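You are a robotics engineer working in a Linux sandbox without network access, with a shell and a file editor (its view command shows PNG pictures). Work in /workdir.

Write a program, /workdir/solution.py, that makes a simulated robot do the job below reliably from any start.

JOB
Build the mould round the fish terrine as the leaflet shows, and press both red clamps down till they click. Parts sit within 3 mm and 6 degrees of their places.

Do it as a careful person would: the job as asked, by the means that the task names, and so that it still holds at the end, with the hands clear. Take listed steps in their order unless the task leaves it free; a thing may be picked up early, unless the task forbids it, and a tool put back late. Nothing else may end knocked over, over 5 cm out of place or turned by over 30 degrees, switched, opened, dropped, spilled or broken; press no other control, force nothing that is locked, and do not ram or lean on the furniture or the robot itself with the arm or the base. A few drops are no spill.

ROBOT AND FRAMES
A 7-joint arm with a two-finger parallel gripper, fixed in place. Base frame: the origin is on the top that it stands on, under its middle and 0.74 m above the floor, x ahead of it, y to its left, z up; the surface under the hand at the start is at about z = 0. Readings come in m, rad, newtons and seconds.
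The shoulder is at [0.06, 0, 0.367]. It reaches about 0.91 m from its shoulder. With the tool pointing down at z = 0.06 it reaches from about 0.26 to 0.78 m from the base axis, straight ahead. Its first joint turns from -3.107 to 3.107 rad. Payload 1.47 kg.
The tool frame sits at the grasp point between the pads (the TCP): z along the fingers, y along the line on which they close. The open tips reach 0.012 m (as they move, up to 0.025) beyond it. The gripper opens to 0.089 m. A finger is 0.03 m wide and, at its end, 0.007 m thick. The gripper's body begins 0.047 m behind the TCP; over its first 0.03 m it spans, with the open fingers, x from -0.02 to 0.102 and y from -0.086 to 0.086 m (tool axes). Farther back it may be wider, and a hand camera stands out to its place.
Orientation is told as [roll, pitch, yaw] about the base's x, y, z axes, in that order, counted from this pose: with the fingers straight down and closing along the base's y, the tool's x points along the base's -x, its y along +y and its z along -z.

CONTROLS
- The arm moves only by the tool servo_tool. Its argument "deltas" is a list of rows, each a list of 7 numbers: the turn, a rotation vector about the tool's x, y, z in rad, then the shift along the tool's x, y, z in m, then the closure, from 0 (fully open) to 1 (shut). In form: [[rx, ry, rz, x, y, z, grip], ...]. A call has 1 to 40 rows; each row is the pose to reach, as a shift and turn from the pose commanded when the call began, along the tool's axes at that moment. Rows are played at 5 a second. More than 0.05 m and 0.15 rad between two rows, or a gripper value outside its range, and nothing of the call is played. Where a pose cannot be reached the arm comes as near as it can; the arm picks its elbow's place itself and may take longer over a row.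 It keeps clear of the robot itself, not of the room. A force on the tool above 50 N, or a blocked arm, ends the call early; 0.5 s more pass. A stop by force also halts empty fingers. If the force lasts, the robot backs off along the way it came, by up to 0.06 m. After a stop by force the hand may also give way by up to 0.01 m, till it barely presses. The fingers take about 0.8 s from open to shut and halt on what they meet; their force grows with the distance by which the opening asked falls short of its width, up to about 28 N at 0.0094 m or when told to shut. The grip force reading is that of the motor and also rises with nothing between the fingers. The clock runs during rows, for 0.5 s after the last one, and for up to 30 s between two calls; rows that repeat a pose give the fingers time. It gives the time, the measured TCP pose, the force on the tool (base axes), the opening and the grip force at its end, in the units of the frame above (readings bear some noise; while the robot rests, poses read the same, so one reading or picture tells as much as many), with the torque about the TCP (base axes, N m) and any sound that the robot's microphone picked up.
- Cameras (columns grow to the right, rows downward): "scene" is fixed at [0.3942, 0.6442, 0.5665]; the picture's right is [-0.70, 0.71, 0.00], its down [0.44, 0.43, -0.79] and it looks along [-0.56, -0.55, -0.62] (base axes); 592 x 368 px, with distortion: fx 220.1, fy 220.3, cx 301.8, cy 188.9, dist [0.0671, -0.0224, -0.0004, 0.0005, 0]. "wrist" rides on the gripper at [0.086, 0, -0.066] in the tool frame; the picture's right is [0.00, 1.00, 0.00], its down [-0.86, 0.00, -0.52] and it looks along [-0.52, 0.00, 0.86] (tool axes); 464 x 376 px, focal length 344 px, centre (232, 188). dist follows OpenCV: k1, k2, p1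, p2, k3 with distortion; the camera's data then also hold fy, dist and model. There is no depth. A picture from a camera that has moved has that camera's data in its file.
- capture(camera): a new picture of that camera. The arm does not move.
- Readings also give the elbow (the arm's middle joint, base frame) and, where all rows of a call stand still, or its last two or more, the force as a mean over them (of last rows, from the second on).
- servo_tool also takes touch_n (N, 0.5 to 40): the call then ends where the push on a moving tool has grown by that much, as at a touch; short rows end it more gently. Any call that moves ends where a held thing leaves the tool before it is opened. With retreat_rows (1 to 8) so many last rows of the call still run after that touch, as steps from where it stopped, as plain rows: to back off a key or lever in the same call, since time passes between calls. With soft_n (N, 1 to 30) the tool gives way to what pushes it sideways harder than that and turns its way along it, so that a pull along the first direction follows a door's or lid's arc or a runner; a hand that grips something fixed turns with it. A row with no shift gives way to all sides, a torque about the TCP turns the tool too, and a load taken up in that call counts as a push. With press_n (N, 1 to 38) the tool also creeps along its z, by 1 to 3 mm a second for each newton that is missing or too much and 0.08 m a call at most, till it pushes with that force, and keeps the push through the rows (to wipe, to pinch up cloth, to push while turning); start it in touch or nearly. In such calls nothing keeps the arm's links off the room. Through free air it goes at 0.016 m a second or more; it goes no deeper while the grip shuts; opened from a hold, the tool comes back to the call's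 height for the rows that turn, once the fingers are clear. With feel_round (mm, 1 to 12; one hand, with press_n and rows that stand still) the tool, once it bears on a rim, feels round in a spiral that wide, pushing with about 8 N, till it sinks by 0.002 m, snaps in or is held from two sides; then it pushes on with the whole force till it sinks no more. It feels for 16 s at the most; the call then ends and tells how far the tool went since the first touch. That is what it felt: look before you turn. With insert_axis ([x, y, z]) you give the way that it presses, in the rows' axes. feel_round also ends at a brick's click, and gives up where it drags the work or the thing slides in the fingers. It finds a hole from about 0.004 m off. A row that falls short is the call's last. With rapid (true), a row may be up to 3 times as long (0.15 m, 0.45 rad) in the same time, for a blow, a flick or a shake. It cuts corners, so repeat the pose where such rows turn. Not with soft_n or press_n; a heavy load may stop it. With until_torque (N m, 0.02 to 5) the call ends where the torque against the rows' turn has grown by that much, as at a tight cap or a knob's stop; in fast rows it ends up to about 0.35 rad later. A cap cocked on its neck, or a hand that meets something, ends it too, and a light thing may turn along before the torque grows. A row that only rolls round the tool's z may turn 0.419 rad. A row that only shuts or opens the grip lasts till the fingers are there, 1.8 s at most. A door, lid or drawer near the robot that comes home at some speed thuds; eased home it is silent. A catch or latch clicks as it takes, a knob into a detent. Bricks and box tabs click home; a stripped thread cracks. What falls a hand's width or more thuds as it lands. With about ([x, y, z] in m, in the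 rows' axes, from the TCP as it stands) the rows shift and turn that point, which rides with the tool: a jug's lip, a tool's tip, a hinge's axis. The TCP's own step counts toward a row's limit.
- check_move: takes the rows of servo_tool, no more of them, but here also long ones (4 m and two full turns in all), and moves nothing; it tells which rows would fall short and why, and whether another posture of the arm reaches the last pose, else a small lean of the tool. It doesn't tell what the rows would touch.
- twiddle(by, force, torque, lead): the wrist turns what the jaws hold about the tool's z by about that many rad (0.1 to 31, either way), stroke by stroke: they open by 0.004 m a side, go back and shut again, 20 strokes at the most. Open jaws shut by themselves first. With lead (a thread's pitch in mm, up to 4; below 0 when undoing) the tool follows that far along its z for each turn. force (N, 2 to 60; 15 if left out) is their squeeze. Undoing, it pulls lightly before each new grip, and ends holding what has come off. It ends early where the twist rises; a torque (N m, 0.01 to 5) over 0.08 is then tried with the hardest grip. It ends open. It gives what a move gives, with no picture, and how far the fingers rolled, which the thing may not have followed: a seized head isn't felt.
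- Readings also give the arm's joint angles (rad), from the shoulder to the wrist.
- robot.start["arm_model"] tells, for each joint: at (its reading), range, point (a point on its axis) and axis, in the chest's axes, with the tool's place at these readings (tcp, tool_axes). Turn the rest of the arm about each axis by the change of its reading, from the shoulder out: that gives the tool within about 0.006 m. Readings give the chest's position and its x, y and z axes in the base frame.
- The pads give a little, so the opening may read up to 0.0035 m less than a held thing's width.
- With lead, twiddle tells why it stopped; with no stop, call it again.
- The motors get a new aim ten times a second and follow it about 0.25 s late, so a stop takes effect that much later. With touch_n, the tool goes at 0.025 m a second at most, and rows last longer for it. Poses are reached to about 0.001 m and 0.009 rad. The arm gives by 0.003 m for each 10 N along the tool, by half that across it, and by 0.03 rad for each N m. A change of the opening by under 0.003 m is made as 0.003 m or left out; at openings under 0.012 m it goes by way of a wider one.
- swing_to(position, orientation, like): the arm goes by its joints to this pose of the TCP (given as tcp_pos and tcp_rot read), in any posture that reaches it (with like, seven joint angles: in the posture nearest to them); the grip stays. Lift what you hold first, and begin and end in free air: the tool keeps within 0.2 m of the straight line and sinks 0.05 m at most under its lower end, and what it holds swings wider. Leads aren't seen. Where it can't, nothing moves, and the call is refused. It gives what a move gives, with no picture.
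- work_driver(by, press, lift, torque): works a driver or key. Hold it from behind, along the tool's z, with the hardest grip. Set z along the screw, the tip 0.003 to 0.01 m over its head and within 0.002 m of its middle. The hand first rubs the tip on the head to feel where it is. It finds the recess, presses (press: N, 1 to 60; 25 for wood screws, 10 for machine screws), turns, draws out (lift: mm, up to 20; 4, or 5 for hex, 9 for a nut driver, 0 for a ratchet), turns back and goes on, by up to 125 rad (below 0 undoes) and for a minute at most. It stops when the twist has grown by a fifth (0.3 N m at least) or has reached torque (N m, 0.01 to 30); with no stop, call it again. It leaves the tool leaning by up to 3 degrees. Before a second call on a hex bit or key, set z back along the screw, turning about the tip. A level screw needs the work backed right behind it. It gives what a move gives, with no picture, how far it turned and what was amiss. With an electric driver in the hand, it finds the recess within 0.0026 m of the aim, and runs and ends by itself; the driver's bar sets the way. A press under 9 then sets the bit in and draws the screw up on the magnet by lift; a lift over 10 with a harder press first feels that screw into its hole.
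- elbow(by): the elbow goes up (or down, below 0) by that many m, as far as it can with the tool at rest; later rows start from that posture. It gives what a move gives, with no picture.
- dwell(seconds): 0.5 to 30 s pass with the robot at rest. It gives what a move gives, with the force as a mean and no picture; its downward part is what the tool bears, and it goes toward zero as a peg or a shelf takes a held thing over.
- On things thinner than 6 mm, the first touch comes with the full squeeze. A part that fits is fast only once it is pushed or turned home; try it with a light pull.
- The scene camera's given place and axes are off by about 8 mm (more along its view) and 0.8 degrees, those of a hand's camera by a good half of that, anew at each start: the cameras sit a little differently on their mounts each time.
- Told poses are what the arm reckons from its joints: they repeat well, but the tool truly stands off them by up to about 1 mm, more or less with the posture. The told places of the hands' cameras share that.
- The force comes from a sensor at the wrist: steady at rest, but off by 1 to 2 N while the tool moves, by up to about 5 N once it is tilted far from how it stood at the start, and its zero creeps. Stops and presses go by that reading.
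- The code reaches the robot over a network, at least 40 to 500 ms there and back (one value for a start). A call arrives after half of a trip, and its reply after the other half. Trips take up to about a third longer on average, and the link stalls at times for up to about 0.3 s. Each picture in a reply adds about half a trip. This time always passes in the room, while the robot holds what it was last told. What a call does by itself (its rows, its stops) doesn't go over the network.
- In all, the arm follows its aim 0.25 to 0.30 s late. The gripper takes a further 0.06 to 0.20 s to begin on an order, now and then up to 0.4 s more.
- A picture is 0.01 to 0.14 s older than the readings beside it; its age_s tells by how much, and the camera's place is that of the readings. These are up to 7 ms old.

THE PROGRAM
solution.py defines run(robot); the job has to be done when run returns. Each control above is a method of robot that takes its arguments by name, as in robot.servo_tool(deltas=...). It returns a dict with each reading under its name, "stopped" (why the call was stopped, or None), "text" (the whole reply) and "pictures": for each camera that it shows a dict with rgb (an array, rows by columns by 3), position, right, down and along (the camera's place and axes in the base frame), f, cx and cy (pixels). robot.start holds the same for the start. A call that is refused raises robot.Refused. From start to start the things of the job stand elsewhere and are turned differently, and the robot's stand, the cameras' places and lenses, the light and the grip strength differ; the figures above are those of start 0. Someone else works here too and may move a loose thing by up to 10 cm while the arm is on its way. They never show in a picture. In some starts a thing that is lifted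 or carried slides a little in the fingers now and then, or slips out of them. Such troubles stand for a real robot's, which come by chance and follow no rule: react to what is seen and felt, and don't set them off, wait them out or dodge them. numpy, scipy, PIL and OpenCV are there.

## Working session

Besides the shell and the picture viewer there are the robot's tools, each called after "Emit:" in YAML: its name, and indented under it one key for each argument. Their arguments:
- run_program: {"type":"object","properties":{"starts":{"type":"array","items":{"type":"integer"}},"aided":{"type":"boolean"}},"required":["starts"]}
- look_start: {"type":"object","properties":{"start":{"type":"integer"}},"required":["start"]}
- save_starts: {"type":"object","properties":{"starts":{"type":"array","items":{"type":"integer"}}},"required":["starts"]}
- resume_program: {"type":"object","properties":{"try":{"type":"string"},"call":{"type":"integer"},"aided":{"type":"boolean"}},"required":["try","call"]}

Start 0 reads:
t: 0.0
tcp_pos: [0.2381, -0.3071, 0.2815]
tcp_rot: [0.0, 0.0, 0.002]
contact_force: [0.0, 0.0, 0.0]
torque: [0.0, 0.0, 0.0]
opening: 0.0889
gripper_force: 0.0
joint angles: [-1.117, -0.333, 0.068, 2.513, 0.028, 0.962, 2.073]
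elbow: [0.0431, 0.043, 0.661]
chest position: [-0.0, -0.0, 0.3669]
chest axes: [[1.0, 0.0002, 0.0], [-0.0002, 1.0, 0.0], [0.0, 0.0, 1.0]]
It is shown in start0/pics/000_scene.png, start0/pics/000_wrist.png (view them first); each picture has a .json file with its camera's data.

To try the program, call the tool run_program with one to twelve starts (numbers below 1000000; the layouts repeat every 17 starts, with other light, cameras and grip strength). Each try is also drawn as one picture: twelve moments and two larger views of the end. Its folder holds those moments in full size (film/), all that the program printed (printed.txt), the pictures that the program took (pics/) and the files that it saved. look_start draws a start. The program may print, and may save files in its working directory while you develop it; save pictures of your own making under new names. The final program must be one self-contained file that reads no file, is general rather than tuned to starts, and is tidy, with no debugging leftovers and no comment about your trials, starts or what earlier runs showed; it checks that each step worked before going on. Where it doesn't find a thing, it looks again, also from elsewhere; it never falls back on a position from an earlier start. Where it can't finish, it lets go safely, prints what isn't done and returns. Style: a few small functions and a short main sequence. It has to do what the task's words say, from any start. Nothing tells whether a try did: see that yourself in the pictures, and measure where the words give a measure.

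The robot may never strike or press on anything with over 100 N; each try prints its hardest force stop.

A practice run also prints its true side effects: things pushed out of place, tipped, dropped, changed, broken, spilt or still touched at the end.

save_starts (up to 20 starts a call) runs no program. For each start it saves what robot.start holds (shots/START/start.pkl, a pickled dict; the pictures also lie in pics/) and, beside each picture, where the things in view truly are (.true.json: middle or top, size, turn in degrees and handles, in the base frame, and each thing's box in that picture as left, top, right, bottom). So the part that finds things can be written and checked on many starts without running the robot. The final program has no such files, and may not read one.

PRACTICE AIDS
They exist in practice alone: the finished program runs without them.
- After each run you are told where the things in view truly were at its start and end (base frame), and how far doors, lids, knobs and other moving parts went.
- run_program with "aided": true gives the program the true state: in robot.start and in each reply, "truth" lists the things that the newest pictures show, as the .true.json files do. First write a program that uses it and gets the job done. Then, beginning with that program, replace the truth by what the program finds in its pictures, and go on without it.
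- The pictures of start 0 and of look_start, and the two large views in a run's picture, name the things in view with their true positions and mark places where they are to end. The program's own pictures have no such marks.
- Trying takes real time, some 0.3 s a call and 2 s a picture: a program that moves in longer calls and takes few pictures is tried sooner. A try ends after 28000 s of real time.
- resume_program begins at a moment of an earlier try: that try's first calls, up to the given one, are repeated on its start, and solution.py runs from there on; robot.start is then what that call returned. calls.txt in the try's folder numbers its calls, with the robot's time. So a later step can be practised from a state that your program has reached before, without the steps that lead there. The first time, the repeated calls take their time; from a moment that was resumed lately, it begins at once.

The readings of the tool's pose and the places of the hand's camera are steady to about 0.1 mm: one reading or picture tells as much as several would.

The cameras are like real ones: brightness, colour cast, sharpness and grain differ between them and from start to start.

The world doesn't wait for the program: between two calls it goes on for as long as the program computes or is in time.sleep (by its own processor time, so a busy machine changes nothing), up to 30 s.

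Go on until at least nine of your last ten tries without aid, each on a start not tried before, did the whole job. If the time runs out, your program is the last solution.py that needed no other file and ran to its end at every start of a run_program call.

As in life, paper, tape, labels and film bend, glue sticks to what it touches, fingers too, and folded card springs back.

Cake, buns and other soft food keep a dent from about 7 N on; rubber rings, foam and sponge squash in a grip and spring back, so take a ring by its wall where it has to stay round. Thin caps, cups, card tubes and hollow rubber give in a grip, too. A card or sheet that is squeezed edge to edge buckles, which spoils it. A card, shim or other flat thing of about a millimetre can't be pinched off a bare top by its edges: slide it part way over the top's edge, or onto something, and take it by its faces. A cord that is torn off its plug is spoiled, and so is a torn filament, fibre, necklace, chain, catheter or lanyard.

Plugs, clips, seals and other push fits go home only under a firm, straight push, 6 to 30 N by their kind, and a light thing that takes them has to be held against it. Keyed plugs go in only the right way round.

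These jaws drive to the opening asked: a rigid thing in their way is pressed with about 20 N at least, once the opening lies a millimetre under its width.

```bash
cd /workdir && ls -laR . | head -50 && cat start0/pics/*.json
```

```text
.:
total 16
drwxr-xr-x  4 agent agent 4096 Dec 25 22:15 .
drwxr-xr-x 22 root  root  4096 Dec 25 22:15 ..
drwxr-xr-x  2 agent agent 4096 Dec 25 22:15 pics
drwxr-xr-x  3 agent agent 4096 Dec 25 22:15 start0

./pics:
total 8
drwxr-xr-x 2 agent agent 4096 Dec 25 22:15 .
drwxr-xr-x 4 agent agent 4096 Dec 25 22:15 ..

./start0:
total 12
drwxr-xr-x 3 agent agent 4096 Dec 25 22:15 .
drwxr-xr-x 4 agent agent 4096 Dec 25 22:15 ..
drwxr-xr-x 2 agent agent 4096 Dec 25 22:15 pics

./start0/pics:
total 632
drwxr-xr-x 2 agent agent   4096 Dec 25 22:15 .
drwxr-xr-x 3 agent agent   4096 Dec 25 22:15 ..
-rw-r--r-- 1 agent agent    276 Jan  1  1970 000_scene.json
-rw-r--r-- 1 agent agent 328642 Jan  1  1970 000_scene.png
-rw-r--r-- 1 agent agent    197 Jan  1  1970 000_wrist.json
-rw-r--r-- 1 agent agent 298518 Jan  1  1970 000_wrist.png
{"position": [0.3942, 0.6442, 0.5665], "right": [-0.6993, 0.7148, 0.0], "down": [0.4428, 0.4331, -0.7851], "along": [-0.5612, -0.549, -0.6194], "f": 220.1, "cx": 301.8, "cy": 188.9, "fy": 220.3, "dist": [0.0671, -0.0224, -0.0004, 0.0005, 0], "model": "radial", "age_s": 0.123}{"position": [0.1512, -0.3069, 0.3473], "right": [-0.0013, 1.0, -0.0006], "down": [0.8565, 0.0014, 0.5161], "along": [0.5161, 0.0002, -0.8565], "f": 344.1, "cx": 232.0, "cy": 188.0, "age_s": 0.125}
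```

View /workdir/start0/pics/000_scene.png

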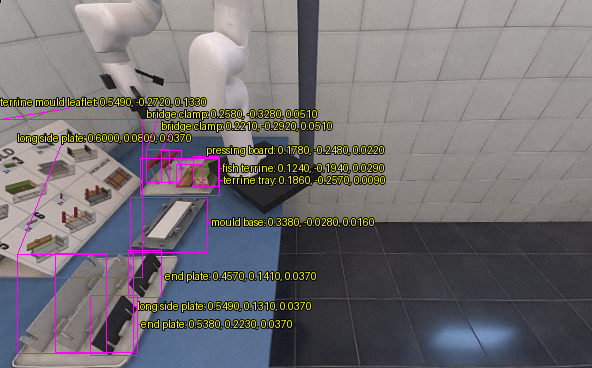

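View /workdir/start0/pics/000_wrist.png

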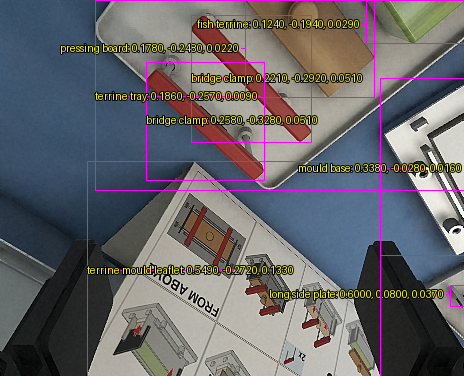

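Emit:
save_starts:
  starts: [0,1,2,3,4,5,6,7,8,9,10,11,12,13,14,15,16]

```text
shots/0: start.pkl, pics/000_scene.true.json, pics/000_wrist.true.json
shots/1: start.pkl, pics/000_scene.true.json, pics/000_wrist.true.json
shots/2: start.pkl, pics/000_scene.true.json, pics/000_wrist.true.json
shots/3: start.pkl, pics/000_scene.true.json, pics/000_wrist.true.json
shots/4: start.pkl, pics/000_scene.true.json, pics/000_wrist.true.json
shots/5: start.pkl, pics/000_scene.true.json, pics/000_wrist.true.json
shots/6: start.pkl, pics/000_scene.true.json, pics/000_wrist.true.json
shots/7: start.pkl, pics/000_scene.true.json, pics/000_wrist.true.json
shots/8: start.pkl, pics/000_scene.true.json, pics/000_wrist.true.json
shots/9: start.pkl, pics/000_scene.true.json, pics/000_wrist.true.json
shots/10: start.pkl, pics/000_scene.true.json, pics/000_wrist.true.json
shots/11: start.pkl, pics/000_scene.true.json, pics/000_wrist.true.json
shots/12: start.pkl, pics/000_scene.true.json, pics/000_wrist.true.json
shots/13: start.pkl, pics/000_scene.true.json, pics/000_wrist.true.json
shots/14: start.pkl, pics/000_scene.true.json, pics/000_wrist.true.json
shots/15: start.pkl, pics/000_scene.true.json, pics/000_wrist.true.json
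shots/16: start.pkl, pics/000_scene.true.json, pics/000_wrist.true.json
```

```bash
cd /workdir && ls -R shots/0 && cat shots/0/pics/000_scene.true.json && echo && cat shots/0/pics/000_wrist.true.json && python3 -c "
import pickle
d=pickle.load(open('shots/0/start.pkl','rb'))
for k,v in d.items():
    if k=='pictures':
        for c,p in v.items():
            print(c,{a:(b.shape if a=='rgb' else b) for a,b in p.items()})
    else: print(k,':',v)
"; nproc; free -g; python3 -c "import cv2,scipy,numpy,sys;print(cv2.__version__,scipy.__version__,numpy.__version__,sys.version)"; pip list 2>/dev/null
```

```text
shots/0:
pics
start.pkl

shots/0/pics:
000_scene.json
000_scene.png
000_scene.true.json
000_wrist.json
000_wrist.png
000_wrist.true.json
{"time_s": 0.0, "things": [{"name": "mould base", "centre": [0.338, -0.028, 0.016], "size": [0.22, 0.13, 0.032], "yaw": -141.0, "tilt": 0, "foot_top_z": [0.0, 0.032], "box": [130, 197, 207, 252]}, {"name": "long side plate", "centre": [0.549, 0.131, 0.037], "size": [0.194, 0.004, 0.066], "yaw": -135.0, "tilt": 0, "foot_top_z": [0.004, 0.07], "box": [55, 253, 133, 352]}, {"name": "end plate", "centre": [0.538, 0.223, 0.037], "size": [0.092, 0.004, 0.066], "yaw": -135.0, "tilt": 0, "foot_top_z": [0.004, 0.07], "box": [90, 295, 137, 355]}, {"name": "long side plate", "centre": [0.6, 0.08, 0.037], "size": [0.194, 0.004, 0.066], "yaw": -135.0, "tilt": 0, "foot_top_z": [0.004, 0.07], "box": [17, 254, 106, 353]}, {"name": "end plate", "centre": [0.457, 0.141, 0.037], "size": [0.092, 0.004, 0.066], "yaw": -135.0, "tilt": 0, "foot_top_z": [0.004, 0.07], "box": [128, 250, 161, 297]}, {"name": "fish terrine", "centre": [0.124, -0.194, 0.029], "size": [0.157, 0.053, 0.05], "yaw": -135.0, "tilt": 0, "foot_top_z": [0.004, 0.054], "box": [193, 156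, 218, 186]}, {"name": "pressing board", "centre": [0.178, -0.248, 0.022], "size": [0.16, 0.055, 0.036], "yaw": -135.0, "tilt": 0, "foot_top_z": [0.004, 0.04], "box": [176, 164, 202, 187]}, {"name": "bridge clamp", "centre": [0.221, -0.292, 0.051], "size": [0.014, 0.122, 0.093], "yaw": -45.0, "tilt": 3, "foot_top_z": [0.004, 0.097], "box": [161, 150, 181, 182]}, {"name": "bridge clamp", "centre": [0.258, -0.328, 0.051], "size": [0.014, 0.122, 0.093], "yaw": -45.0, "tilt": 3, "foot_top_z": [0.004, 0.097], "box": [146, 149, 169, 182]}, {"name": "terrine tray", "centre": [0.186, -0.257, 0.009], "size": [0.25, 0.27, 0.018], "yaw": -135.0, "tilt": 0, "foot_top_z": [0.0, 0.018], "box": [140, 158, 219, 195]}, {"name": "terrine mould leaflet", "centre": [0.549, -0.272, 0.133], "size": [0.42, 0.193, 0.265], "yaw": -135.0, "tilt": 0, "foot_top_z": [0.0, 0.265], "box": [-5, 119, 142, 277]}]}
{"time_s": 0.0, "things": [{"name": "mould base", "centre": [0.338, -0.028, 0.016], "size": [0.22, 0.13, 0.032], "yaw": -141.0, "tilt": 0, "foot_top_z": [0.0, 0.032], "box": [380, 78, 464, 255]}, {"name": "long side plate", "centre": [0.549, 0.131, 0.037], "size": [0.194, 0.004, 0.066], "yaw": -135.0, "tilt": 0, "foot_top_z": [0.004, 0.07]}, {"name": "end plate", "centre": [0.538, 0.223, 0.037], "size": [0.092, 0.004, 0.066], "yaw": -135.0, "tilt": 0, "foot_top_z": [0.004, 0.07]}, {"name": "long side plate", "centre": [0.6, 0.08, 0.037], "size": [0.194, 0.004, 0.066], "yaw": -135.0, "tilt": 0, "foot_top_z": [0.004, 0.07], "box": [450, 285, 464, 306]}, {"name": "end plate", "centre": [0.457, 0.141, 0.037], "size": [0.092, 0.004, 0.066], "yaw": -135.0, "tilt": 0, "foot_top_z": [0.004, 0.07]}, {"name": "fish terrine", "centre": [0.124, -0.194, 0.029], "size": [0.157, 0.053, 0.05], "yaw": -135.0, "tilt":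 0, "foot_top_z": [0.004, 0.054], "box": [366, 0, 464, 43]}, {"name": "pressing board", "centre": [0.178, -0.248, 0.022], "size": [0.16, 0.055, 0.036], "yaw": -135.0, "tilt": 0, "foot_top_z": [0.004, 0.04], "box": [245, 0, 374, 97]}, {"name": "bridge clamp", "centre": [0.221, -0.292, 0.051], "size": [0.014, 0.122, 0.093], "yaw": -45.0, "tilt": 3, "foot_top_z": [0.004, 0.097], "box": [191, 15, 311, 142]}, {"name": "bridge clamp", "centre": [0.258, -0.328, 0.051], "size": [0.014, 0.122, 0.093], "yaw": -45.0, "tilt": 3, "foot_top_z": [0.004, 0.097], "box": [146, 62, 264, 180]}, {"name": "terrine tray", "centre": [0.186, -0.257, 0.009], "size": [0.25, 0.27, 0.018], "yaw": -135.0, "tilt": 0, "foot_top_z": [0.0, 0.018], "box": [95, 0, 464, 190]}, {"name": "terrine mould leaflet", "centre": [0.549, -0.272, 0.133], "size": [0.42, 0.193, 0.265], "yaw": -135.0, "tilt": 0, "foot_top_z": [0.0, 0.265], "box": [87, 161, 380, 376]}]}stopped : None
text : t: 0.0
tcp_pos: [0.2381, -0.3071, 0.2815]
tcp_rot: [0.0, 0.0, 0.002]
contact_force: [0.0, 0.0, 0.0]
torque: [0.0, 0.0, 0.0]
opening: 0.0889
gripper_force: 0.0
joint angles: [-1.117, -0.333, 0.068, 2.513, 0.028, 0.962, 2.073]
elbow: [0.0431, 0.043, 0.661]
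chest position: [-0.0, -0.0, 0.3669]
chest axes: [[1.0, 0.0002, 0.0], [-0.0002, 1.0, 0.0], [0.0, 0.0, 1.0]]
t : 0.0
tcp_pos : [0.2381, -0.3071, 0.2815]
tcp_rot : [0.0, 0.0, 0.002]
contact_force : [0.0, 0.0, 0.0]
torque : [0.0, 0.0, 0.0]
opening : 0.0889
gripper_force : 0.0
joint angles : [-1.117, -0.333, 0.068, 2.513, 0.028, 0.962, 2.073]
elbow : [0.0431, 0.043, 0.661]
chest position : [-0.0, -0.0, 0.3669]
chest axes : [[1.0, 0.0002, 0.0], [-0.0002, 1.0, 0.0], [0.0, 0.0, 1.0]]
scene {'position': array([0.3942, 0.6442, 0.5665]), 'right': array([-0.6993,  0.7148,  0.    ]), 'down': array([ 0.4428,  0.4331, -0.7851]), 'along': array([-0.5612, -0.549 , -0.6194]), 'f': 220.1, 'cx': 301.8, 'cy': 188.9, 'fy': 220.3, 'dist': array([ 0.0671, -0.0224, -0.0004,  0.0005,  0.    ]), 'model': 'radial', 'age_s': 0.123, 'rgb': (368, 592, 3)}
wrist {'position': array([ 0.1512, -0.3069,  0.3473]), 'right': array([-1.3e-03,  1.0e+00, -6.0e-04]), 'down': array([0.8565, 0.0014, 0.5161]), 'along': array([ 5.161e-01,  2.000e-04, -8.565e-01]), 'f': 344.1, 'cx': 232.0, 'cy': 188.0, 'age_s': 0.125, 'rgb': (376, 464, 3)}
arm_model : {'at': [-1.11719, -0.33388, 0.06842, 2.51327, 0.02723, 0.9622, 2.07275], 'range': [[-3.05433, 3.05433], [-2.02458, 2.05949], [-3.05433, 3.05433], [-0.05236, 3.15905], [-3.05433, 3.05433], [-1.65806, 3.10669], [-3.05433, 3.05433]], 'point': [[0.06, 0.0, 0.0], [0.06, 0.0, 0.0], [0.0179, 0.0863, 0.2769], [0.0428, 0.0434, 0.294], [0.2014, -0.2406, 0.1615], [0.2014, -0.2406, 0.1615], [0.2379, -0.3071, 0.0645]], 'axis': [[0.0, 0.0, 1.0], [0.8989, 0.4382, 0.0], [-0.1436, 0.2945, 0.9448], [0.8685, 0.4952, -0.0224], [0.395, -0.7186, -0.5723], [0.8763, 0.4818, -0.0001], [-0.0004, 0.0005, -1.0]], 'slides': [False, False, False, False, False, False, False], 'tcp': [0.2379, -0.307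, -0.0853], 'tool_axes': [[-1.0, -0.0007, 0.0004], [-0.0007, 1.0, 0.0005], [-0.0004, 0.0005, -1.0]]}
2
               total        used        free      shared  buff/cache   available
Mem:               3           0           3           0           0           3
Swap:              0           0           0
4.12.0 1.16.1 2.3.5 3.13.15 (main, Aug  5 2026, 12:25:43) [GCC 15.3.0]
```

```bash
cd /workdir && cat > tools_montage.py <<'E'
import cv2,numpy as np,sys
def montage(files,cols,out,scale=1.0):
    ims=[cv2.imread(f) for f in files]
    h=max(i.shape[0] for i in ims);w=max(i.shape[1] for i in ims)
    rows=(len(ims)+cols-1)//cols
    M=np.zeros((rows*h,cols*w,3),np.uint8)
    for k,i in enumerate(ims):
        M[(k//cols)*h:(k//cols)*h+i.shape[0],(k%cols)*w:(k%cols)*w+i.shape[1]]=i
    if scale!=1: M=cv2.resize(M,None,fx=scale,fy=scale,interpolation=cv2.INTER_AREA if scale<1 else cv2.INTER_CUBIC)
    cv2.imwrite(out,M)
if __name__=='__main__':
    montage(sys.argv[4:],int(sys.argv[2]),sys.argv[1],float(sys.argv[3]))
E
mkdir -p v
python3 tools_montage.py v/sc.png 3 1 $(for i in 0 1 2 3 4 5 6 7 8; do echo shots/$i/pics/000_scene.png; done)
python3 tools_montage.py v/wr.png 4 0.9 $(for i in $(seq 0 15); do echo shots/$i/pics/000_wrist.png; done)
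python3 - <<'E'
import json,pickle
for s in range(17):
    d=pickle.load(open(f'shots/{s}/start.pkl','rb'))
    print(s,d['tcp_pos'],d['tcp_rot'],d['pictures']['scene']['position'],d['pictures']['scene']['f'],d['pictures']['wrist']['f'],d['pictures']['wrist']['rgb'].shape,d['pictures']['scene']['rgb'].shape)
    T={}
    for c in('scene','wrist'):
        for t in json.load(open(f'shots/{s}/pics/000_{c}.true.json'))['things']:
            T[(t['name'],tuple(t['centre']))]=t
    for k,t in T.items(): print('   ',t['name'][:14],t['centre'],t['size'],t['yaw'],t['tilt'])
    if s==3: break
E
```

```text
0 [0.2381, -0.3071, 0.2815] [0.0, 0.0, 0.002] [0.3942 0.6442 0.5665] 220.1 344.1 (376, 464, 3) (368, 592, 3)
    mould base [0.338, -0.028, 0.016] [0.22, 0.13, 0.032] -141.0 0
    long side plat [0.549, 0.131, 0.037] [0.194, 0.004, 0.066] -135.0 0
    end plate [0.538, 0.223, 0.037] [0.092, 0.004, 0.066] -135.0 0
    long side plat [0.6, 0.08, 0.037] [0.194, 0.004, 0.066] -135.0 0
    end plate [0.457, 0.141, 0.037] [0.092, 0.004, 0.066] -135.0 0
    fish terrine [0.124, -0.194, 0.029] [0.157, 0.053, 0.05] -135.0 0
    pressing board [0.178, -0.248, 0.022] [0.16, 0.055, 0.036] -135.0 0
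    bridge clamp [0.221, -0.292, 0.051] [0.014, 0.122, 0.093] -45.0 3
    bridge clamp [0.258, -0.328, 0.051] [0.014, 0.122, 0.093] -45.0 3
    terrine tray [0.186, -0.257, 0.009] [0.25, 0.27, 0.018] -135.0 0
    terrine mould  [0.549, -0.272, 0.133] [0.42, 0.193, 0.265] -135.0 0
1 [0.2479, -0.361, 0.2456] [0.0, 0.0, 0.0] [0.3984 0.4903 0.5701] 284.7 344.1 (376, 464, 3) (368, 592, 3)
    mould base [0.396, -0.205, 0.016] [0.22, 0.13, 0.032] -94.0 0
    long side plat [0.654, -0.333, 0.037] [0.194, 0.004, 0.066] 174.0 0
    end plate [0.72, -0.268, 0.037] [0.092, 0.004, 0.066] 174.0 0
    long side plat [0.646, -0.404, 0.037] [0.194, 0.004, 0.066] 174.0 0
    end plate [0.604, -0.255, 0.037] [0.092, 0.004, 0.066] 174.0 0
    fish terrine [0.15, -0.225, 0.029] [0.157, 0.053, 0.05] 180.0 0
    pressing board [0.15, -0.301, 0.022] [0.16, 0.055, 0.036] 180.0 0
    bridge clamp [0.15, -0.363, 0.051] [0.014, 0.122, 0.093] -90.0 3
    bridge clamp [0.15, -0.415, 0.051] [0.014, 0.122, 0.093] -90.0 3
    terrine tray [0.15, -0.313, 0.009] [0.25, 0.27, 0.018] 180.0 0
    terrine mould  [0.413, -0.584, 0.133] [0.42, 0.193, 0.265] 179.0 0
2 [0.1449, -0.3333, 0.3039] [0.0, 0.0, -0.002] [ 0.3961 -0.499   0.7239] 204.7 344.1 (376, 464, 3) (368, 592, 3)
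    mould base [0.433, -0.172, 0.016] [0.22, 0.13, 0.032] 174.0 0
    long side plat [0.69, -0.293, 0.037] [0.194, 0.004, 0.066] 180.0 0
    end plate [0.748, -0.221, 0.037] [0.092, 0.004, 0.066] 180.0 0
    long side plat [0.69, -0.365, 0.037] [0.194, 0.004, 0.066] 180.0 0
    end plate [0.632, -0.221, 0.037] [0.092, 0.004, 0.066] 180.0 0
    fish terrine [0.156, -0.221, 0.029] [0.157, 0.053, 0.05] -179.0 0
    pressing board [0.157, -0.297, 0.022] [0.16, 0.055, 0.036] -179.0 0
    bridge clamp [0.158, -0.358, 0.051] [0.014, 0.122, 0.093] -89.0 3
    bridge clamp [0.159, -0.41, 0.051] [0.014, 0.122, 0.093] -89.0 3
    terrine tray [0.157, -0.309, 0.009] [0.25, 0.27, 0.018] -179.0 0
3 [-0.0257, 0.4063, 0.3248] [0.0, 0.0, 0.0] [0.0507 0.6476 0.7234] 263.4 344.1 (376, 464, 3) (368, 592, 3)
    mould base [0.213, 0.364, 0.016] [0.22, 0.13, 0.032] 157.0 0
    long side plat [0.259, 0.627, 0.037] [0.194, 0.004, 0.066] -101.0 0
    end plate [0.199, 0.697, 0.037] [0.092, 0.004, 0.066] -101.0 0
    long side plat [0.33, 0.613, 0.037] [0.194, 0.004, 0.066] -101.0 0
    end plate [0.178, 0.583, 0.037] [0.092, 0.004, 0.066] -101.0 0
    fish terrine [0.172, 0.107, 0.029] [0.157, 0.053, 0.05] -89.0 0
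    pressing board [0.248, 0.108, 0.022] [0.16, 0.055, 0.036] -89.0 0
    bridge clamp [0.309, 0.109, 0.051] [0.014, 0.122, 0.093] 1.0 3
    bridge clamp [0.361, 0.109, 0.051] [0.014, 0.122, 0.093] 1.0 3
```

View /workdir/v/sc.png

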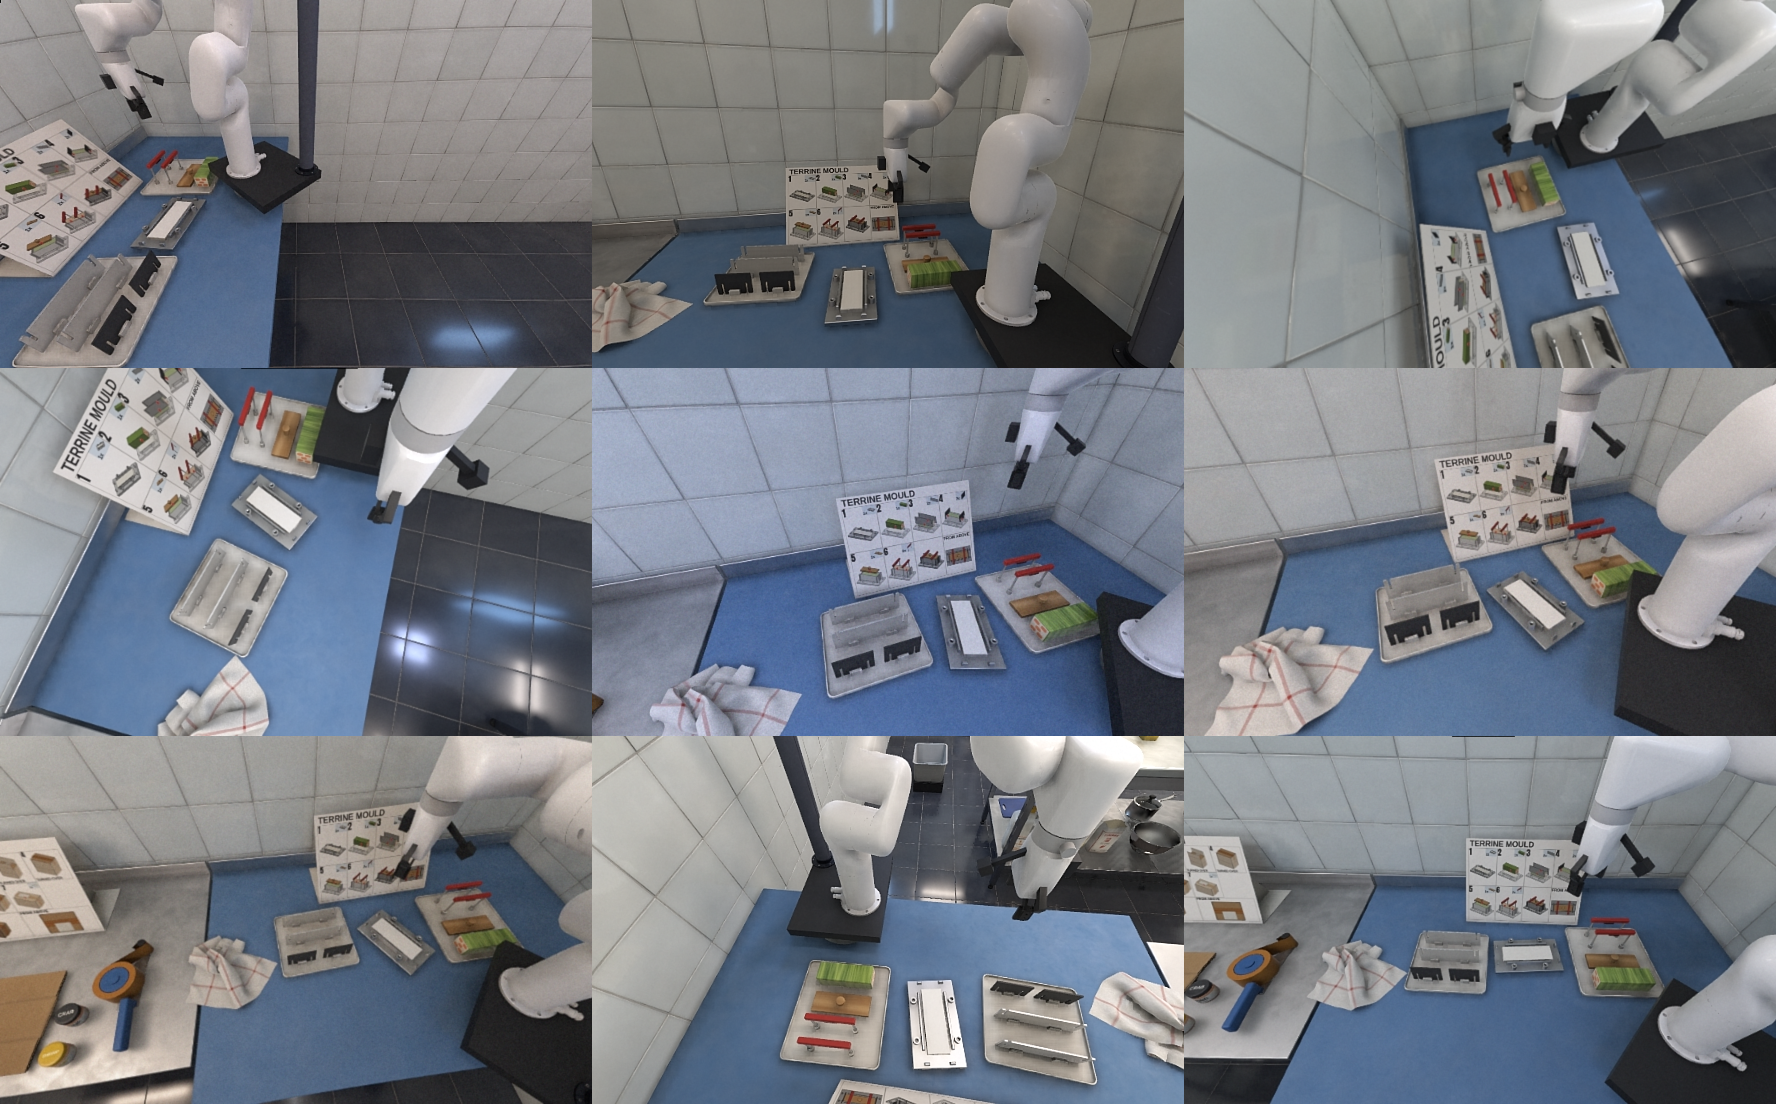

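View /workdir/v/wr.png

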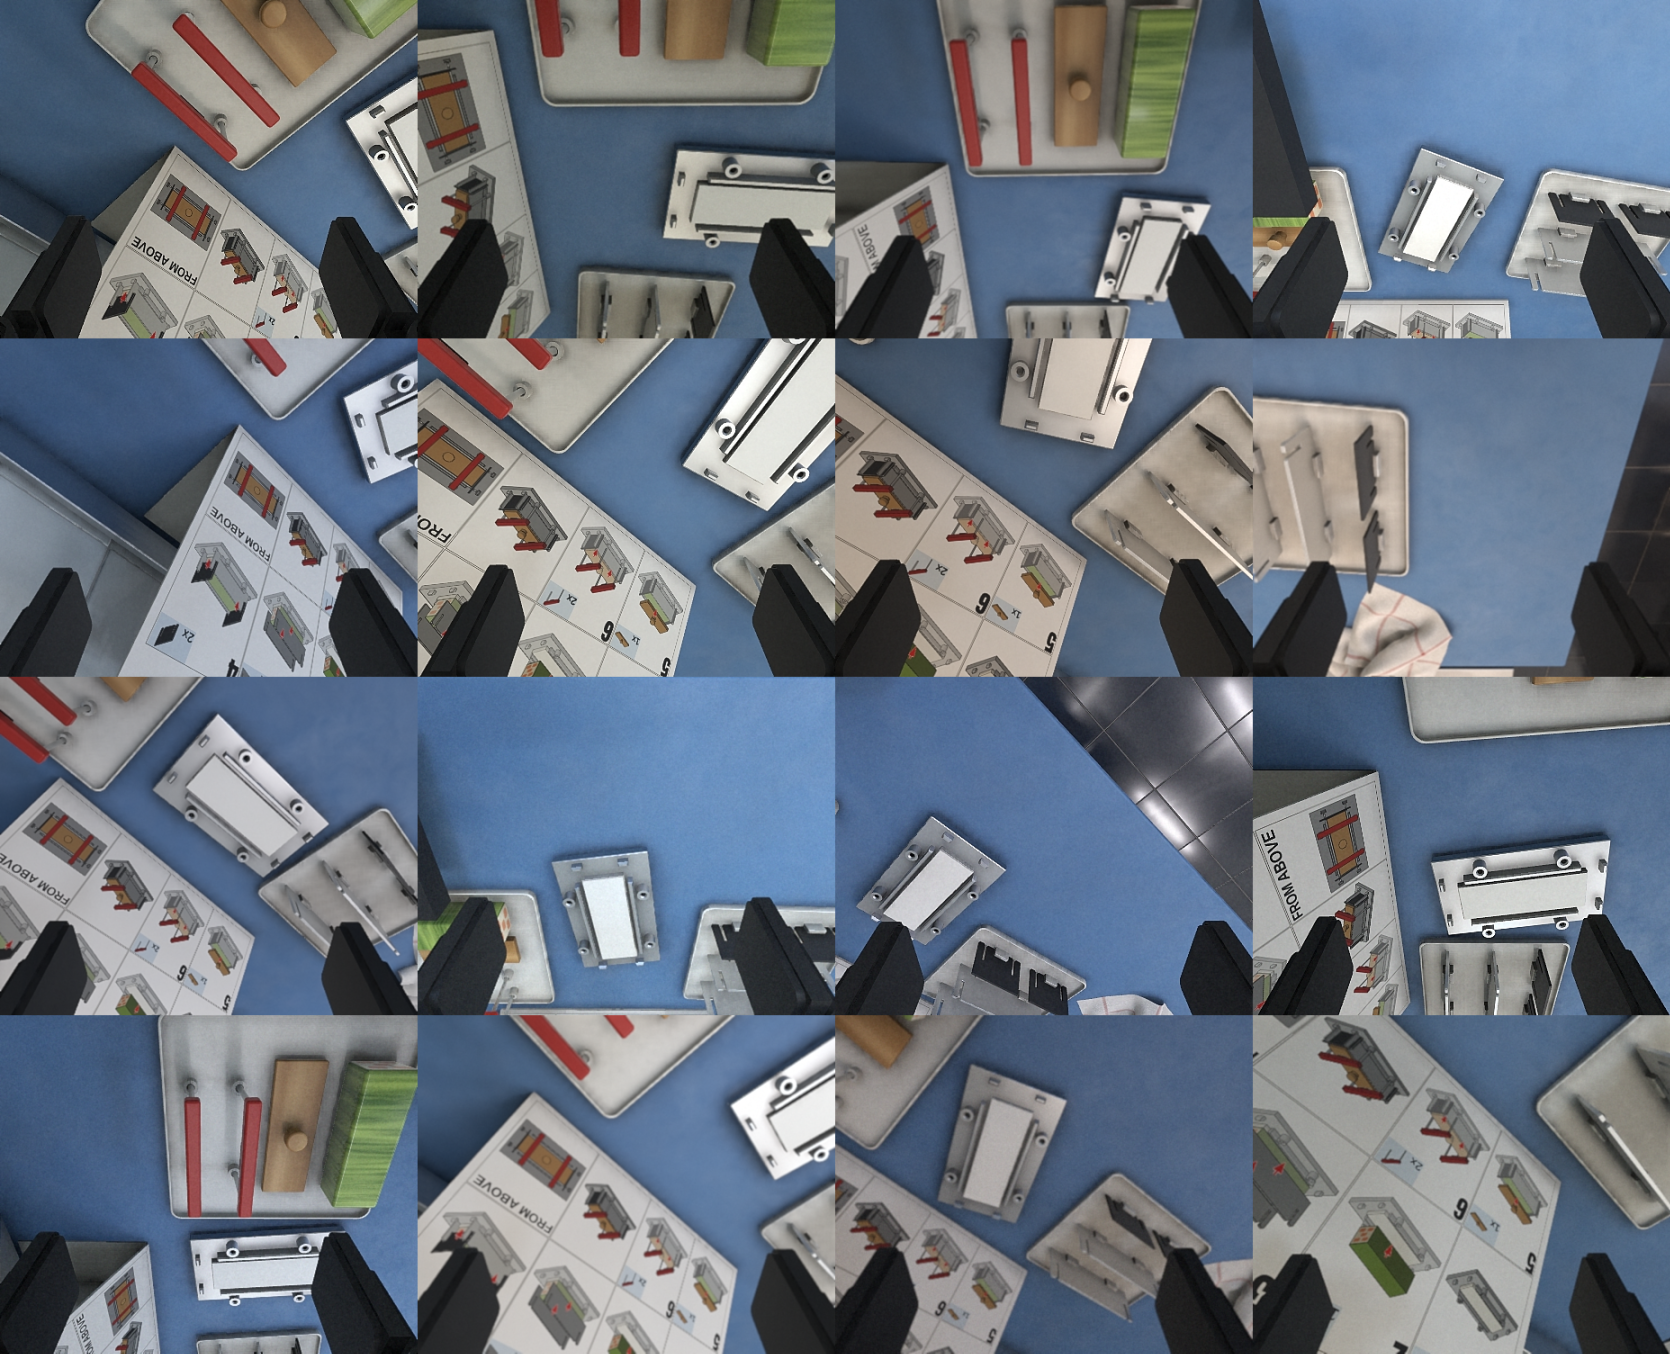

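```bash
cd /workdir && python3 - <<'E'
import json,pickle,numpy as np
for s in range(17):
    d=pickle.load(open(f'shots/{s}/start.pkl','rb'))
    print(s,'tcp',d['tcp_pos'],'q',d['joint angles'],'sh',d['arm_model']['point'][0],d['chest position'])
    T={}
    for c in('scene','wrist'):
        for t in json.load(open(f'shots/{s}/pics/000_{c}.true.json'))['things']:
            T[(t['name'],tuple(t['centre']))]=t
    print('    ',' | '.join(f"{t['name'].split()[0][:4]}{t['name'].split()[-1][:2]} {t['centre'][0]:.2f},{t['centre'][1]:.2f} r{np.hypot(*t['centre'][:2]):.2f} {t['yaw']:.0f}" for k,t in T.items()))
    print('    sizes',set((tuple(t['size'])) for t in T.values())-{(0.22,0.13,0.032),(0.194,0.004,0.066),(0.092,0.004,0.066),(0.157,0.053,0.05),(0.16,0.055,0.036),(0.014,0.122,0.093),(0.25,0.27,0.018),(0.42,0.193,0.265)})
E
```

```text
0 tcp [0.2381, -0.3071, 0.2815] q [-1.117, -0.333, 0.068, 2.513, 0.028, 0.962, 2.073] sh [0.06, 0.0, 0.0] [-0.0, -0.0, 0.3669]
     moulba 0.34,-0.03 r0.34 -141 | longpl 0.55,0.13 r0.56 -135 | endpl 0.54,0.22 r0.58 -135 | longpl 0.60,0.08 r0.61 -135 | endpl 0.46,0.14 r0.48 -135 | fishte 0.12,-0.19 r0.23 -135 | presbo 0.18,-0.25 r0.31 -135 | bridcl 0.22,-0.29 r0.37 -45 | bridcl 0.26,-0.33 r0.42 -45 | terrtr 0.19,-0.26 r0.32 -135 | terrle 0.55,-0.27 r0.61 -135
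    sizes set()
1 tcp [0.2479, -0.361, 0.2456] q [-1.141, -0.096, 0.051, 2.398, 0.007, 0.838, 2.046] sh [0.06, 0.0, 0.0] [-0.0001, 0.0, 0.367]
     moulba 0.40,-0.20 r0.45 -94 | longpl 0.65,-0.33 r0.73 174 | endpl 0.72,-0.27 r0.77 174 | longpl 0.65,-0.40 r0.76 174 | endpl 0.60,-0.26 r0.66 174 | fishte 0.15,-0.23 r0.27 180 | presbo 0.15,-0.30 r0.34 180 | bridcl 0.15,-0.36 r0.39 -90 | bridcl 0.15,-0.41 r0.44 -90 | terrtr 0.15,-0.31 r0.35 180 | terrle 0.41,-0.58 r0.72 179
    sizes set()
2 tcp [0.1449, -0.3333, 0.3039] q [-1.421, -0.403, 0.093, 2.505, 0.042, 1.042, 1.785] sh [0.06, 0.0, 0.0] [-0.0, -0.0001, 0.367]
     moulba 0.43,-0.17 r0.47 174 | longpl 0.69,-0.29 r0.75 180 | endpl 0.75,-0.22 r0.78 180 | longpl 0.69,-0.36 r0.78 180 | endpl 0.63,-0.22 r0.67 180 | fishte 0.16,-0.22 r0.27 -179 | presbo 0.16,-0.30 r0.34 -179 | bridcl 0.16,-0.36 r0.39 -89 | bridcl 0.16,-0.41 r0.44 -89 | terrtr 0.16,-0.31 r0.35 -179
    sizes set()
3 tcp [-0.0257, 0.4063, 0.3248] q [1.658, -0.176, 0.115, 2.236, 0.023, 1.08, -1.382] sh [0.06, 0.0, 0.0] [-0.0, -0.0002, 0.367]
     moulba 0.21,0.36 r0.42 157 | longpl 0.26,0.63 r0.68 -101 | endpl 0.20,0.70 r0.72 -101 | longpl 0.33,0.61 r0.70 -101 | endpl 0.18,0.58 r0.61 -101 | fishte 0.17,0.11 r0.20 -89 | presbo 0.25,0.11 r0.27 -89 | bridcl 0.31,0.11 r0.33 1 | bridcl 0.36,0.11 r0.38 1
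    sizes set()
4 tcp [0.4145, -0.206, 0.3232] q [-0.667, -0.194, 0.133, 2.257, 0.028, 1.075, 2.592] sh [0.06, 0.0, 0.0] [0.0002, -0.0001, 0.367]
     moulba 0.41,0.08 r0.42 119 | longpl 0.62,0.22 r0.66 -134 | endpl 0.61,0.31 r0.68 -134 | longpl 0.67,0.17 r0.69 -134 | endpl 0.53,0.23 r0.57 -134 | fishte 0.19,-0.05 r0.20 -135 | presbo 0.25,-0.11 r0.27 -135 | bridcl 0.29,-0.15 r0.33 -45 | bridcl 0.33,-0.19 r0.38 -45 | terrle 0.66,-0.08 r0.66 -134 | terrtr 0.26,-0.12 r0.28 -135
    sizes set()
5 tcp [0.342, -0.165, 0.275] q [-0.997, -0.475, 0.447, 2.606, 0.241, 0.983, 2.414] sh [0.06, 0.0, 0.0] [0.0001, -0.0001, 0.3668]
     moulba 0.33,0.00 r0.33 -29 | longpl 0.56,0.12 r0.57 -135 | endpl 0.55,0.21 r0.59 -135 | longpl 0.61,0.07 r0.62 -135 | endpl 0.47,0.13 r0.49 -135 | fishte 0.14,-0.17 r0.23 -136 | presbo 0.20,-0.23 r0.30 -136 | bridcl 0.24,-0.27 r0.36 -46 | bridcl 0.28,-0.31 r0.42 -46 | terrle 0.52,-0.28 r0.59 -135 | terrtr 0.21,-0.24 r0.32 -136 | platdr 0.56,0.12 r0.57 -135
    sizes {(0.25, 0.23, 0.02)}
6 tcp [0.4613, -0.0453, 0.2816] q [-1.639, -0.892, 1.278, 2.286, 0.876, 1.325, 2.34] sh [0.06, 0.0, 0.0] [0.0001, -0.0001, 0.3671]
     moulba 0.38,-0.01 r0.38 -13 | longpl 0.60,0.16 r0.62 -131 | endpl 0.59,0.25 r0.64 -131 | longpl 0.66,0.11 r0.66 -131 | endpl 0.51,0.16 r0.53 -131 | fishte 0.16,-0.16 r0.22 -133 | presbo 0.21,-0.21 r0.30 -133 | bridcl 0.26,-0.25 r0.36 -43 | bridcl 0.29,-0.29 r0.41 -43 | terrle 0.61,-0.20 r0.64 -132 | platdr 0.60,0.16 r0.62 -131 | terrtr 0.22,-0.22 r0.31 -133
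    sizes {(0.25, 0.23, 0.02)}
7 tcp [0.4493, -0.1112, 0.2915] q [-1.827, -0.939, 1.255, 2.26, 0.895, 1.388, 2.157] sh [0.06, 0.0, 0.0] [-0.0001, 0.0001, 0.367]
     moulba 0.31,-0.32 r0.44 -82 | longpl 0.56,-0.29 r0.64 176 | endpl 0.63,-0.23 r0.67 176 | longpl 0.56,-0.36 r0.67 176 | endpl 0.51,-0.22 r0.56 176 | fishte 0.05,-0.23 r0.23 180 | presbo 0.05,-0.30 r0.31 180 | bridcl 0.05,-0.36 r0.37 -90 | bridcl 0.05,-0.41 r0.42 -90 | platdr 0.56,-0.29 r0.64 176
    sizes {(0.25, 0.23, 0.02)}
8 tcp [0.4063, -0.0089, 0.3478] q [1.337, -1.007, -0.976, 2.334, -0.778, 1.543, -2.445] sh [0.06, 0.0, 0.0] [0.0001, 0.0001, 0.3671]
     moulba 0.49,0.04 r0.49 -132 | longpl 0.66,0.24 r0.70 -137 | endpl 0.65,0.33 r0.73 -137 | longpl 0.71,0.19 r0.73 -137 | endpl 0.56,0.25 r0.62 -137 | fishte 0.23,-0.09 r0.25 -135 | presbo 0.28,-0.14 r0.32 -135 | bridcl 0.33,-0.19 r0.38 -45 | bridcl 0.36,-0.22 r0.43 -45 | terrtr 0.29,-0.15 r0.33 -135 | terrle 0.67,-0.13 r0.69 -136
    sizes set()
9 tcp [-0.0326, 0.4273, 0.2866] q [1.679, -0.061, 0.103, 2.232, 0.007, 0.97, -1.363] sh [0.06, 0.0, 0.0] [-0.0, -0.0, 0.3669]
     moulba 0.22,0.41 r0.46 -172 | longpl 0.32,0.67 r0.74 -92 | endpl 0.25,0.73 r0.77 -92 | longpl 0.39,0.67 r0.77 -92 | endpl 0.25,0.61 r0.66 -92 | fishte 0.22,0.17 r0.28 -90 | presbo 0.30,0.17 r0.34 -90 | bridcl 0.36,0.17 r0.40 0 | bridcl 0.41,0.17 r0.44 0
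    sizes set()
10 tcp [0.2293, 0.339, 0.3316] q [0.99, -0.307, 0.106, 2.339, 0.037, 1.108, -2.065] sh [0.06, 0.0, 0.0] [-0.0, -0.0001, 0.3671]
     moulba 0.45,0.16 r0.47 -43 | longpl 0.70,0.25 r0.74 -130 | endpl 0.68,0.34 r0.76 -130 | longpl 0.75,0.21 r0.78 -130 | endpl 0.60,0.26 r0.66 -130 | fishte 0.26,-0.06 r0.27 -133 | presbo 0.31,-0.11 r0.33 -133 | bridcl 0.36,-0.15 r0.39 -43 | bridcl 0.40,-0.19 r0.44 -43
    sizes set()
11 tcp [0.2991, -0.3899, 0.2626] q [-0.988, 0.037, -0.033, 2.194, 0.002, 0.911, 2.121] sh [0.06, 0.0, 0.0] [-0.0001, 0.0001, 0.367]
     moulba 0.47,-0.31 r0.56 98 | longpl 0.69,-0.34 r0.77 179 | endpl 0.75,-0.27 r0.80 179 | longpl 0.69,-0.41 r0.81 179 | endpl 0.64,-0.27 r0.69 179 | fishte 0.14,-0.22 r0.26 -176 | presbo 0.14,-0.30 r0.33 -176 | bridcl 0.15,-0.36 r0.39 -86 | bridcl 0.15,-0.41 r0.44 -86 | terrtr 0.14,-0.31 r0.34 -176 | terrle 0.52,-0.58 r0.77 180
    sizes set()
12 tcp [0.099, -0.4044, 0.282] q [-1.545, -0.157, 0.07, 2.347, 0.014, 0.949, 1.66] sh [0.06, 0.0, 0.0] [-0.0, -0.0, 0.367]
     moulba 0.37,-0.31 r0.48 95 | longpl 0.67,-0.29 r0.73 -174 | endpl 0.72,-0.21 r0.75 -174 | longpl 0.67,-0.36 r0.77 -174 | endpl 0.60,-0.23 r0.64 -174 | fishte 0.15,-0.23 r0.27 180 | presbo 0.15,-0.30 r0.34 180 | bridcl 0.15,-0.36 r0.39 -90 | bridcl 0.15,-0.41 r0.44 -90 | terrtr 0.15,-0.31 r0.35 180
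    sizes set()
13 tcp [0.3601, -0.2046, 0.3201] q [-0.93, -0.368, 0.304, 2.412, 0.122, 1.086, 2.438] sh [0.06, 0.0, 0.0] [-0.0, 0.0001, 0.367]
     moulba 0.37,0.04 r0.38 127 | longpl 0.59,0.16 r0.61 -136 | endpl 0.58,0.25 r0.64 -136 | longpl 0.64,0.11 r0.65 -136 | endpl 0.50,0.17 r0.53 -136 | fishte 0.17,-0.14 r0.22 -139 | presbo 0.22,-0.20 r0.30 -139 | bridcl 0.26,-0.25 r0.36 -49 | bridcl 0.29,-0.28 r0.41 -49 | terrle 0.59,-0.24 r0.64 -135 | terrtr 0.23,-0.21 r0.31 -139
    sizes set()
14 tcp [0.4001, 0.1235, 0.3553] q [1.286, -0.574, -0.78, 2.321, -0.412, 1.272, -2.423] sh [0.06, 0.0, 0.0] [0.0001, 0.0, 0.367]
     moulba 0.51,0.06 r0.52 159 | longpl 0.71,0.26 r0.75 -129 | endpl 0.69,0.35 r0.77 -129 | longpl 0.76,0.21 r0.79 -129 | endpl 0.61,0.26 r0.67 -129 | fishte 0.27,-0.05 r0.27 -135 | presbo 0.32,-0.11 r0.34 -135 | bridcl 0.36,-0.15 r0.39 -45 | bridcl 0.40,-0.19 r0.44 -45 | terrtr 0.33,-0.12 r0.35 -135
    sizes set()
15 tcp [0.5085, -0.1633, 0.2838] q [0.075, 0.077, -0.433, 2.087, 0.038, 0.984, 2.763] sh [0.06, 0.0, 0.0] [-0.0001, -0.0002, 0.3671]
     moulba 0.29,-0.02 r0.29 126 | longpl 0.54,0.09 r0.54 -136 | endpl 0.53,0.18 r0.56 -136 | longpl 0.58,0.04 r0.59 -136 | endpl 0.44,0.10 r0.45 -136 | fishte 0.13,-0.19 r0.23 -135 | presbo 0.18,-0.24 r0.30 -135 | bridcl 0.23,-0.28 r0.36 -45 | bridcl 0.26,-0.32 r0.42 -45 | terrle 0.55,-0.25 r0.61 -134 | platdr 0.54,0.09 r0.54 -136 | terrtr 0.19,-0.25 r0.31 -135
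    sizes {(0.25, 0.23, 0.02)}
16 tcp [0.3636, 0.1449, 0.3032] q [1.089, -0.518, -0.585, 2.517, -0.314, 1.093, -2.426] sh [0.06, 0.0, 0.0] [-0.0001, 0.0, 0.3669]
     moulba 0.28,0.41 r0.50 -17 | longpl 0.33,0.67 r0.75 -97 | endpl 0.27,0.74 r0.78 -97 | longpl 0.40,0.66 r0.77 -97 | endpl 0.25,0.62 r0.67 -97 | fishte 0.23,0.15 r0.27 -90 | presbo 0.30,0.15 r0.34 -90 | bridcl 0.36,0.15 r0.39 0 | bridcl 0.41,0.15 r0.44 0 | terrtr 0.31,0.15 r0.35 -90 | terrle 0.57,0.37 r0.69 -90
    sizes set()
```

Emit:
look_start:
  start: 7

```text
t: 0.0
tcp_pos: [0.4493, -0.1112, 0.2915]
tcp_rot: [0.0, 0.0, 0.0]
contact_force: [0.0, 0.0, 0.0]
torque: [0.0, 0.0, 0.0]
opening: 0.0888
gripper_force: 0.1
joint angles: [-1.827, -0.939, 1.255, 2.26, 0.895, 1.388, 2.157]
elbow: [0.1661, 0.2069, 0.5529]
chest position: [-0.0001, 0.0001, 0.367]
chest axes: [[1.0, -0.0004, 0.0], [0.0004, 1.0, 0.0], [0.0, 0.0, 1.0]]
pictures: runs/002_start7/pics/000_scene.png, runs/002_start7/pics/000_wrist.png
```

```bash
cd /workdir && python3 tools_montage.py v/a.png 2 1.5 runs/002_start7/pics/000_scene.png runs/002_start7/pics/000_wrist.png; ls -R runs
```

```text
runs:
002_start7

runs/002_start7:
pics

runs/002_start7/pics:
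000_scene.json
000_scene.png
000_wrist.json
000_wrist.png
```

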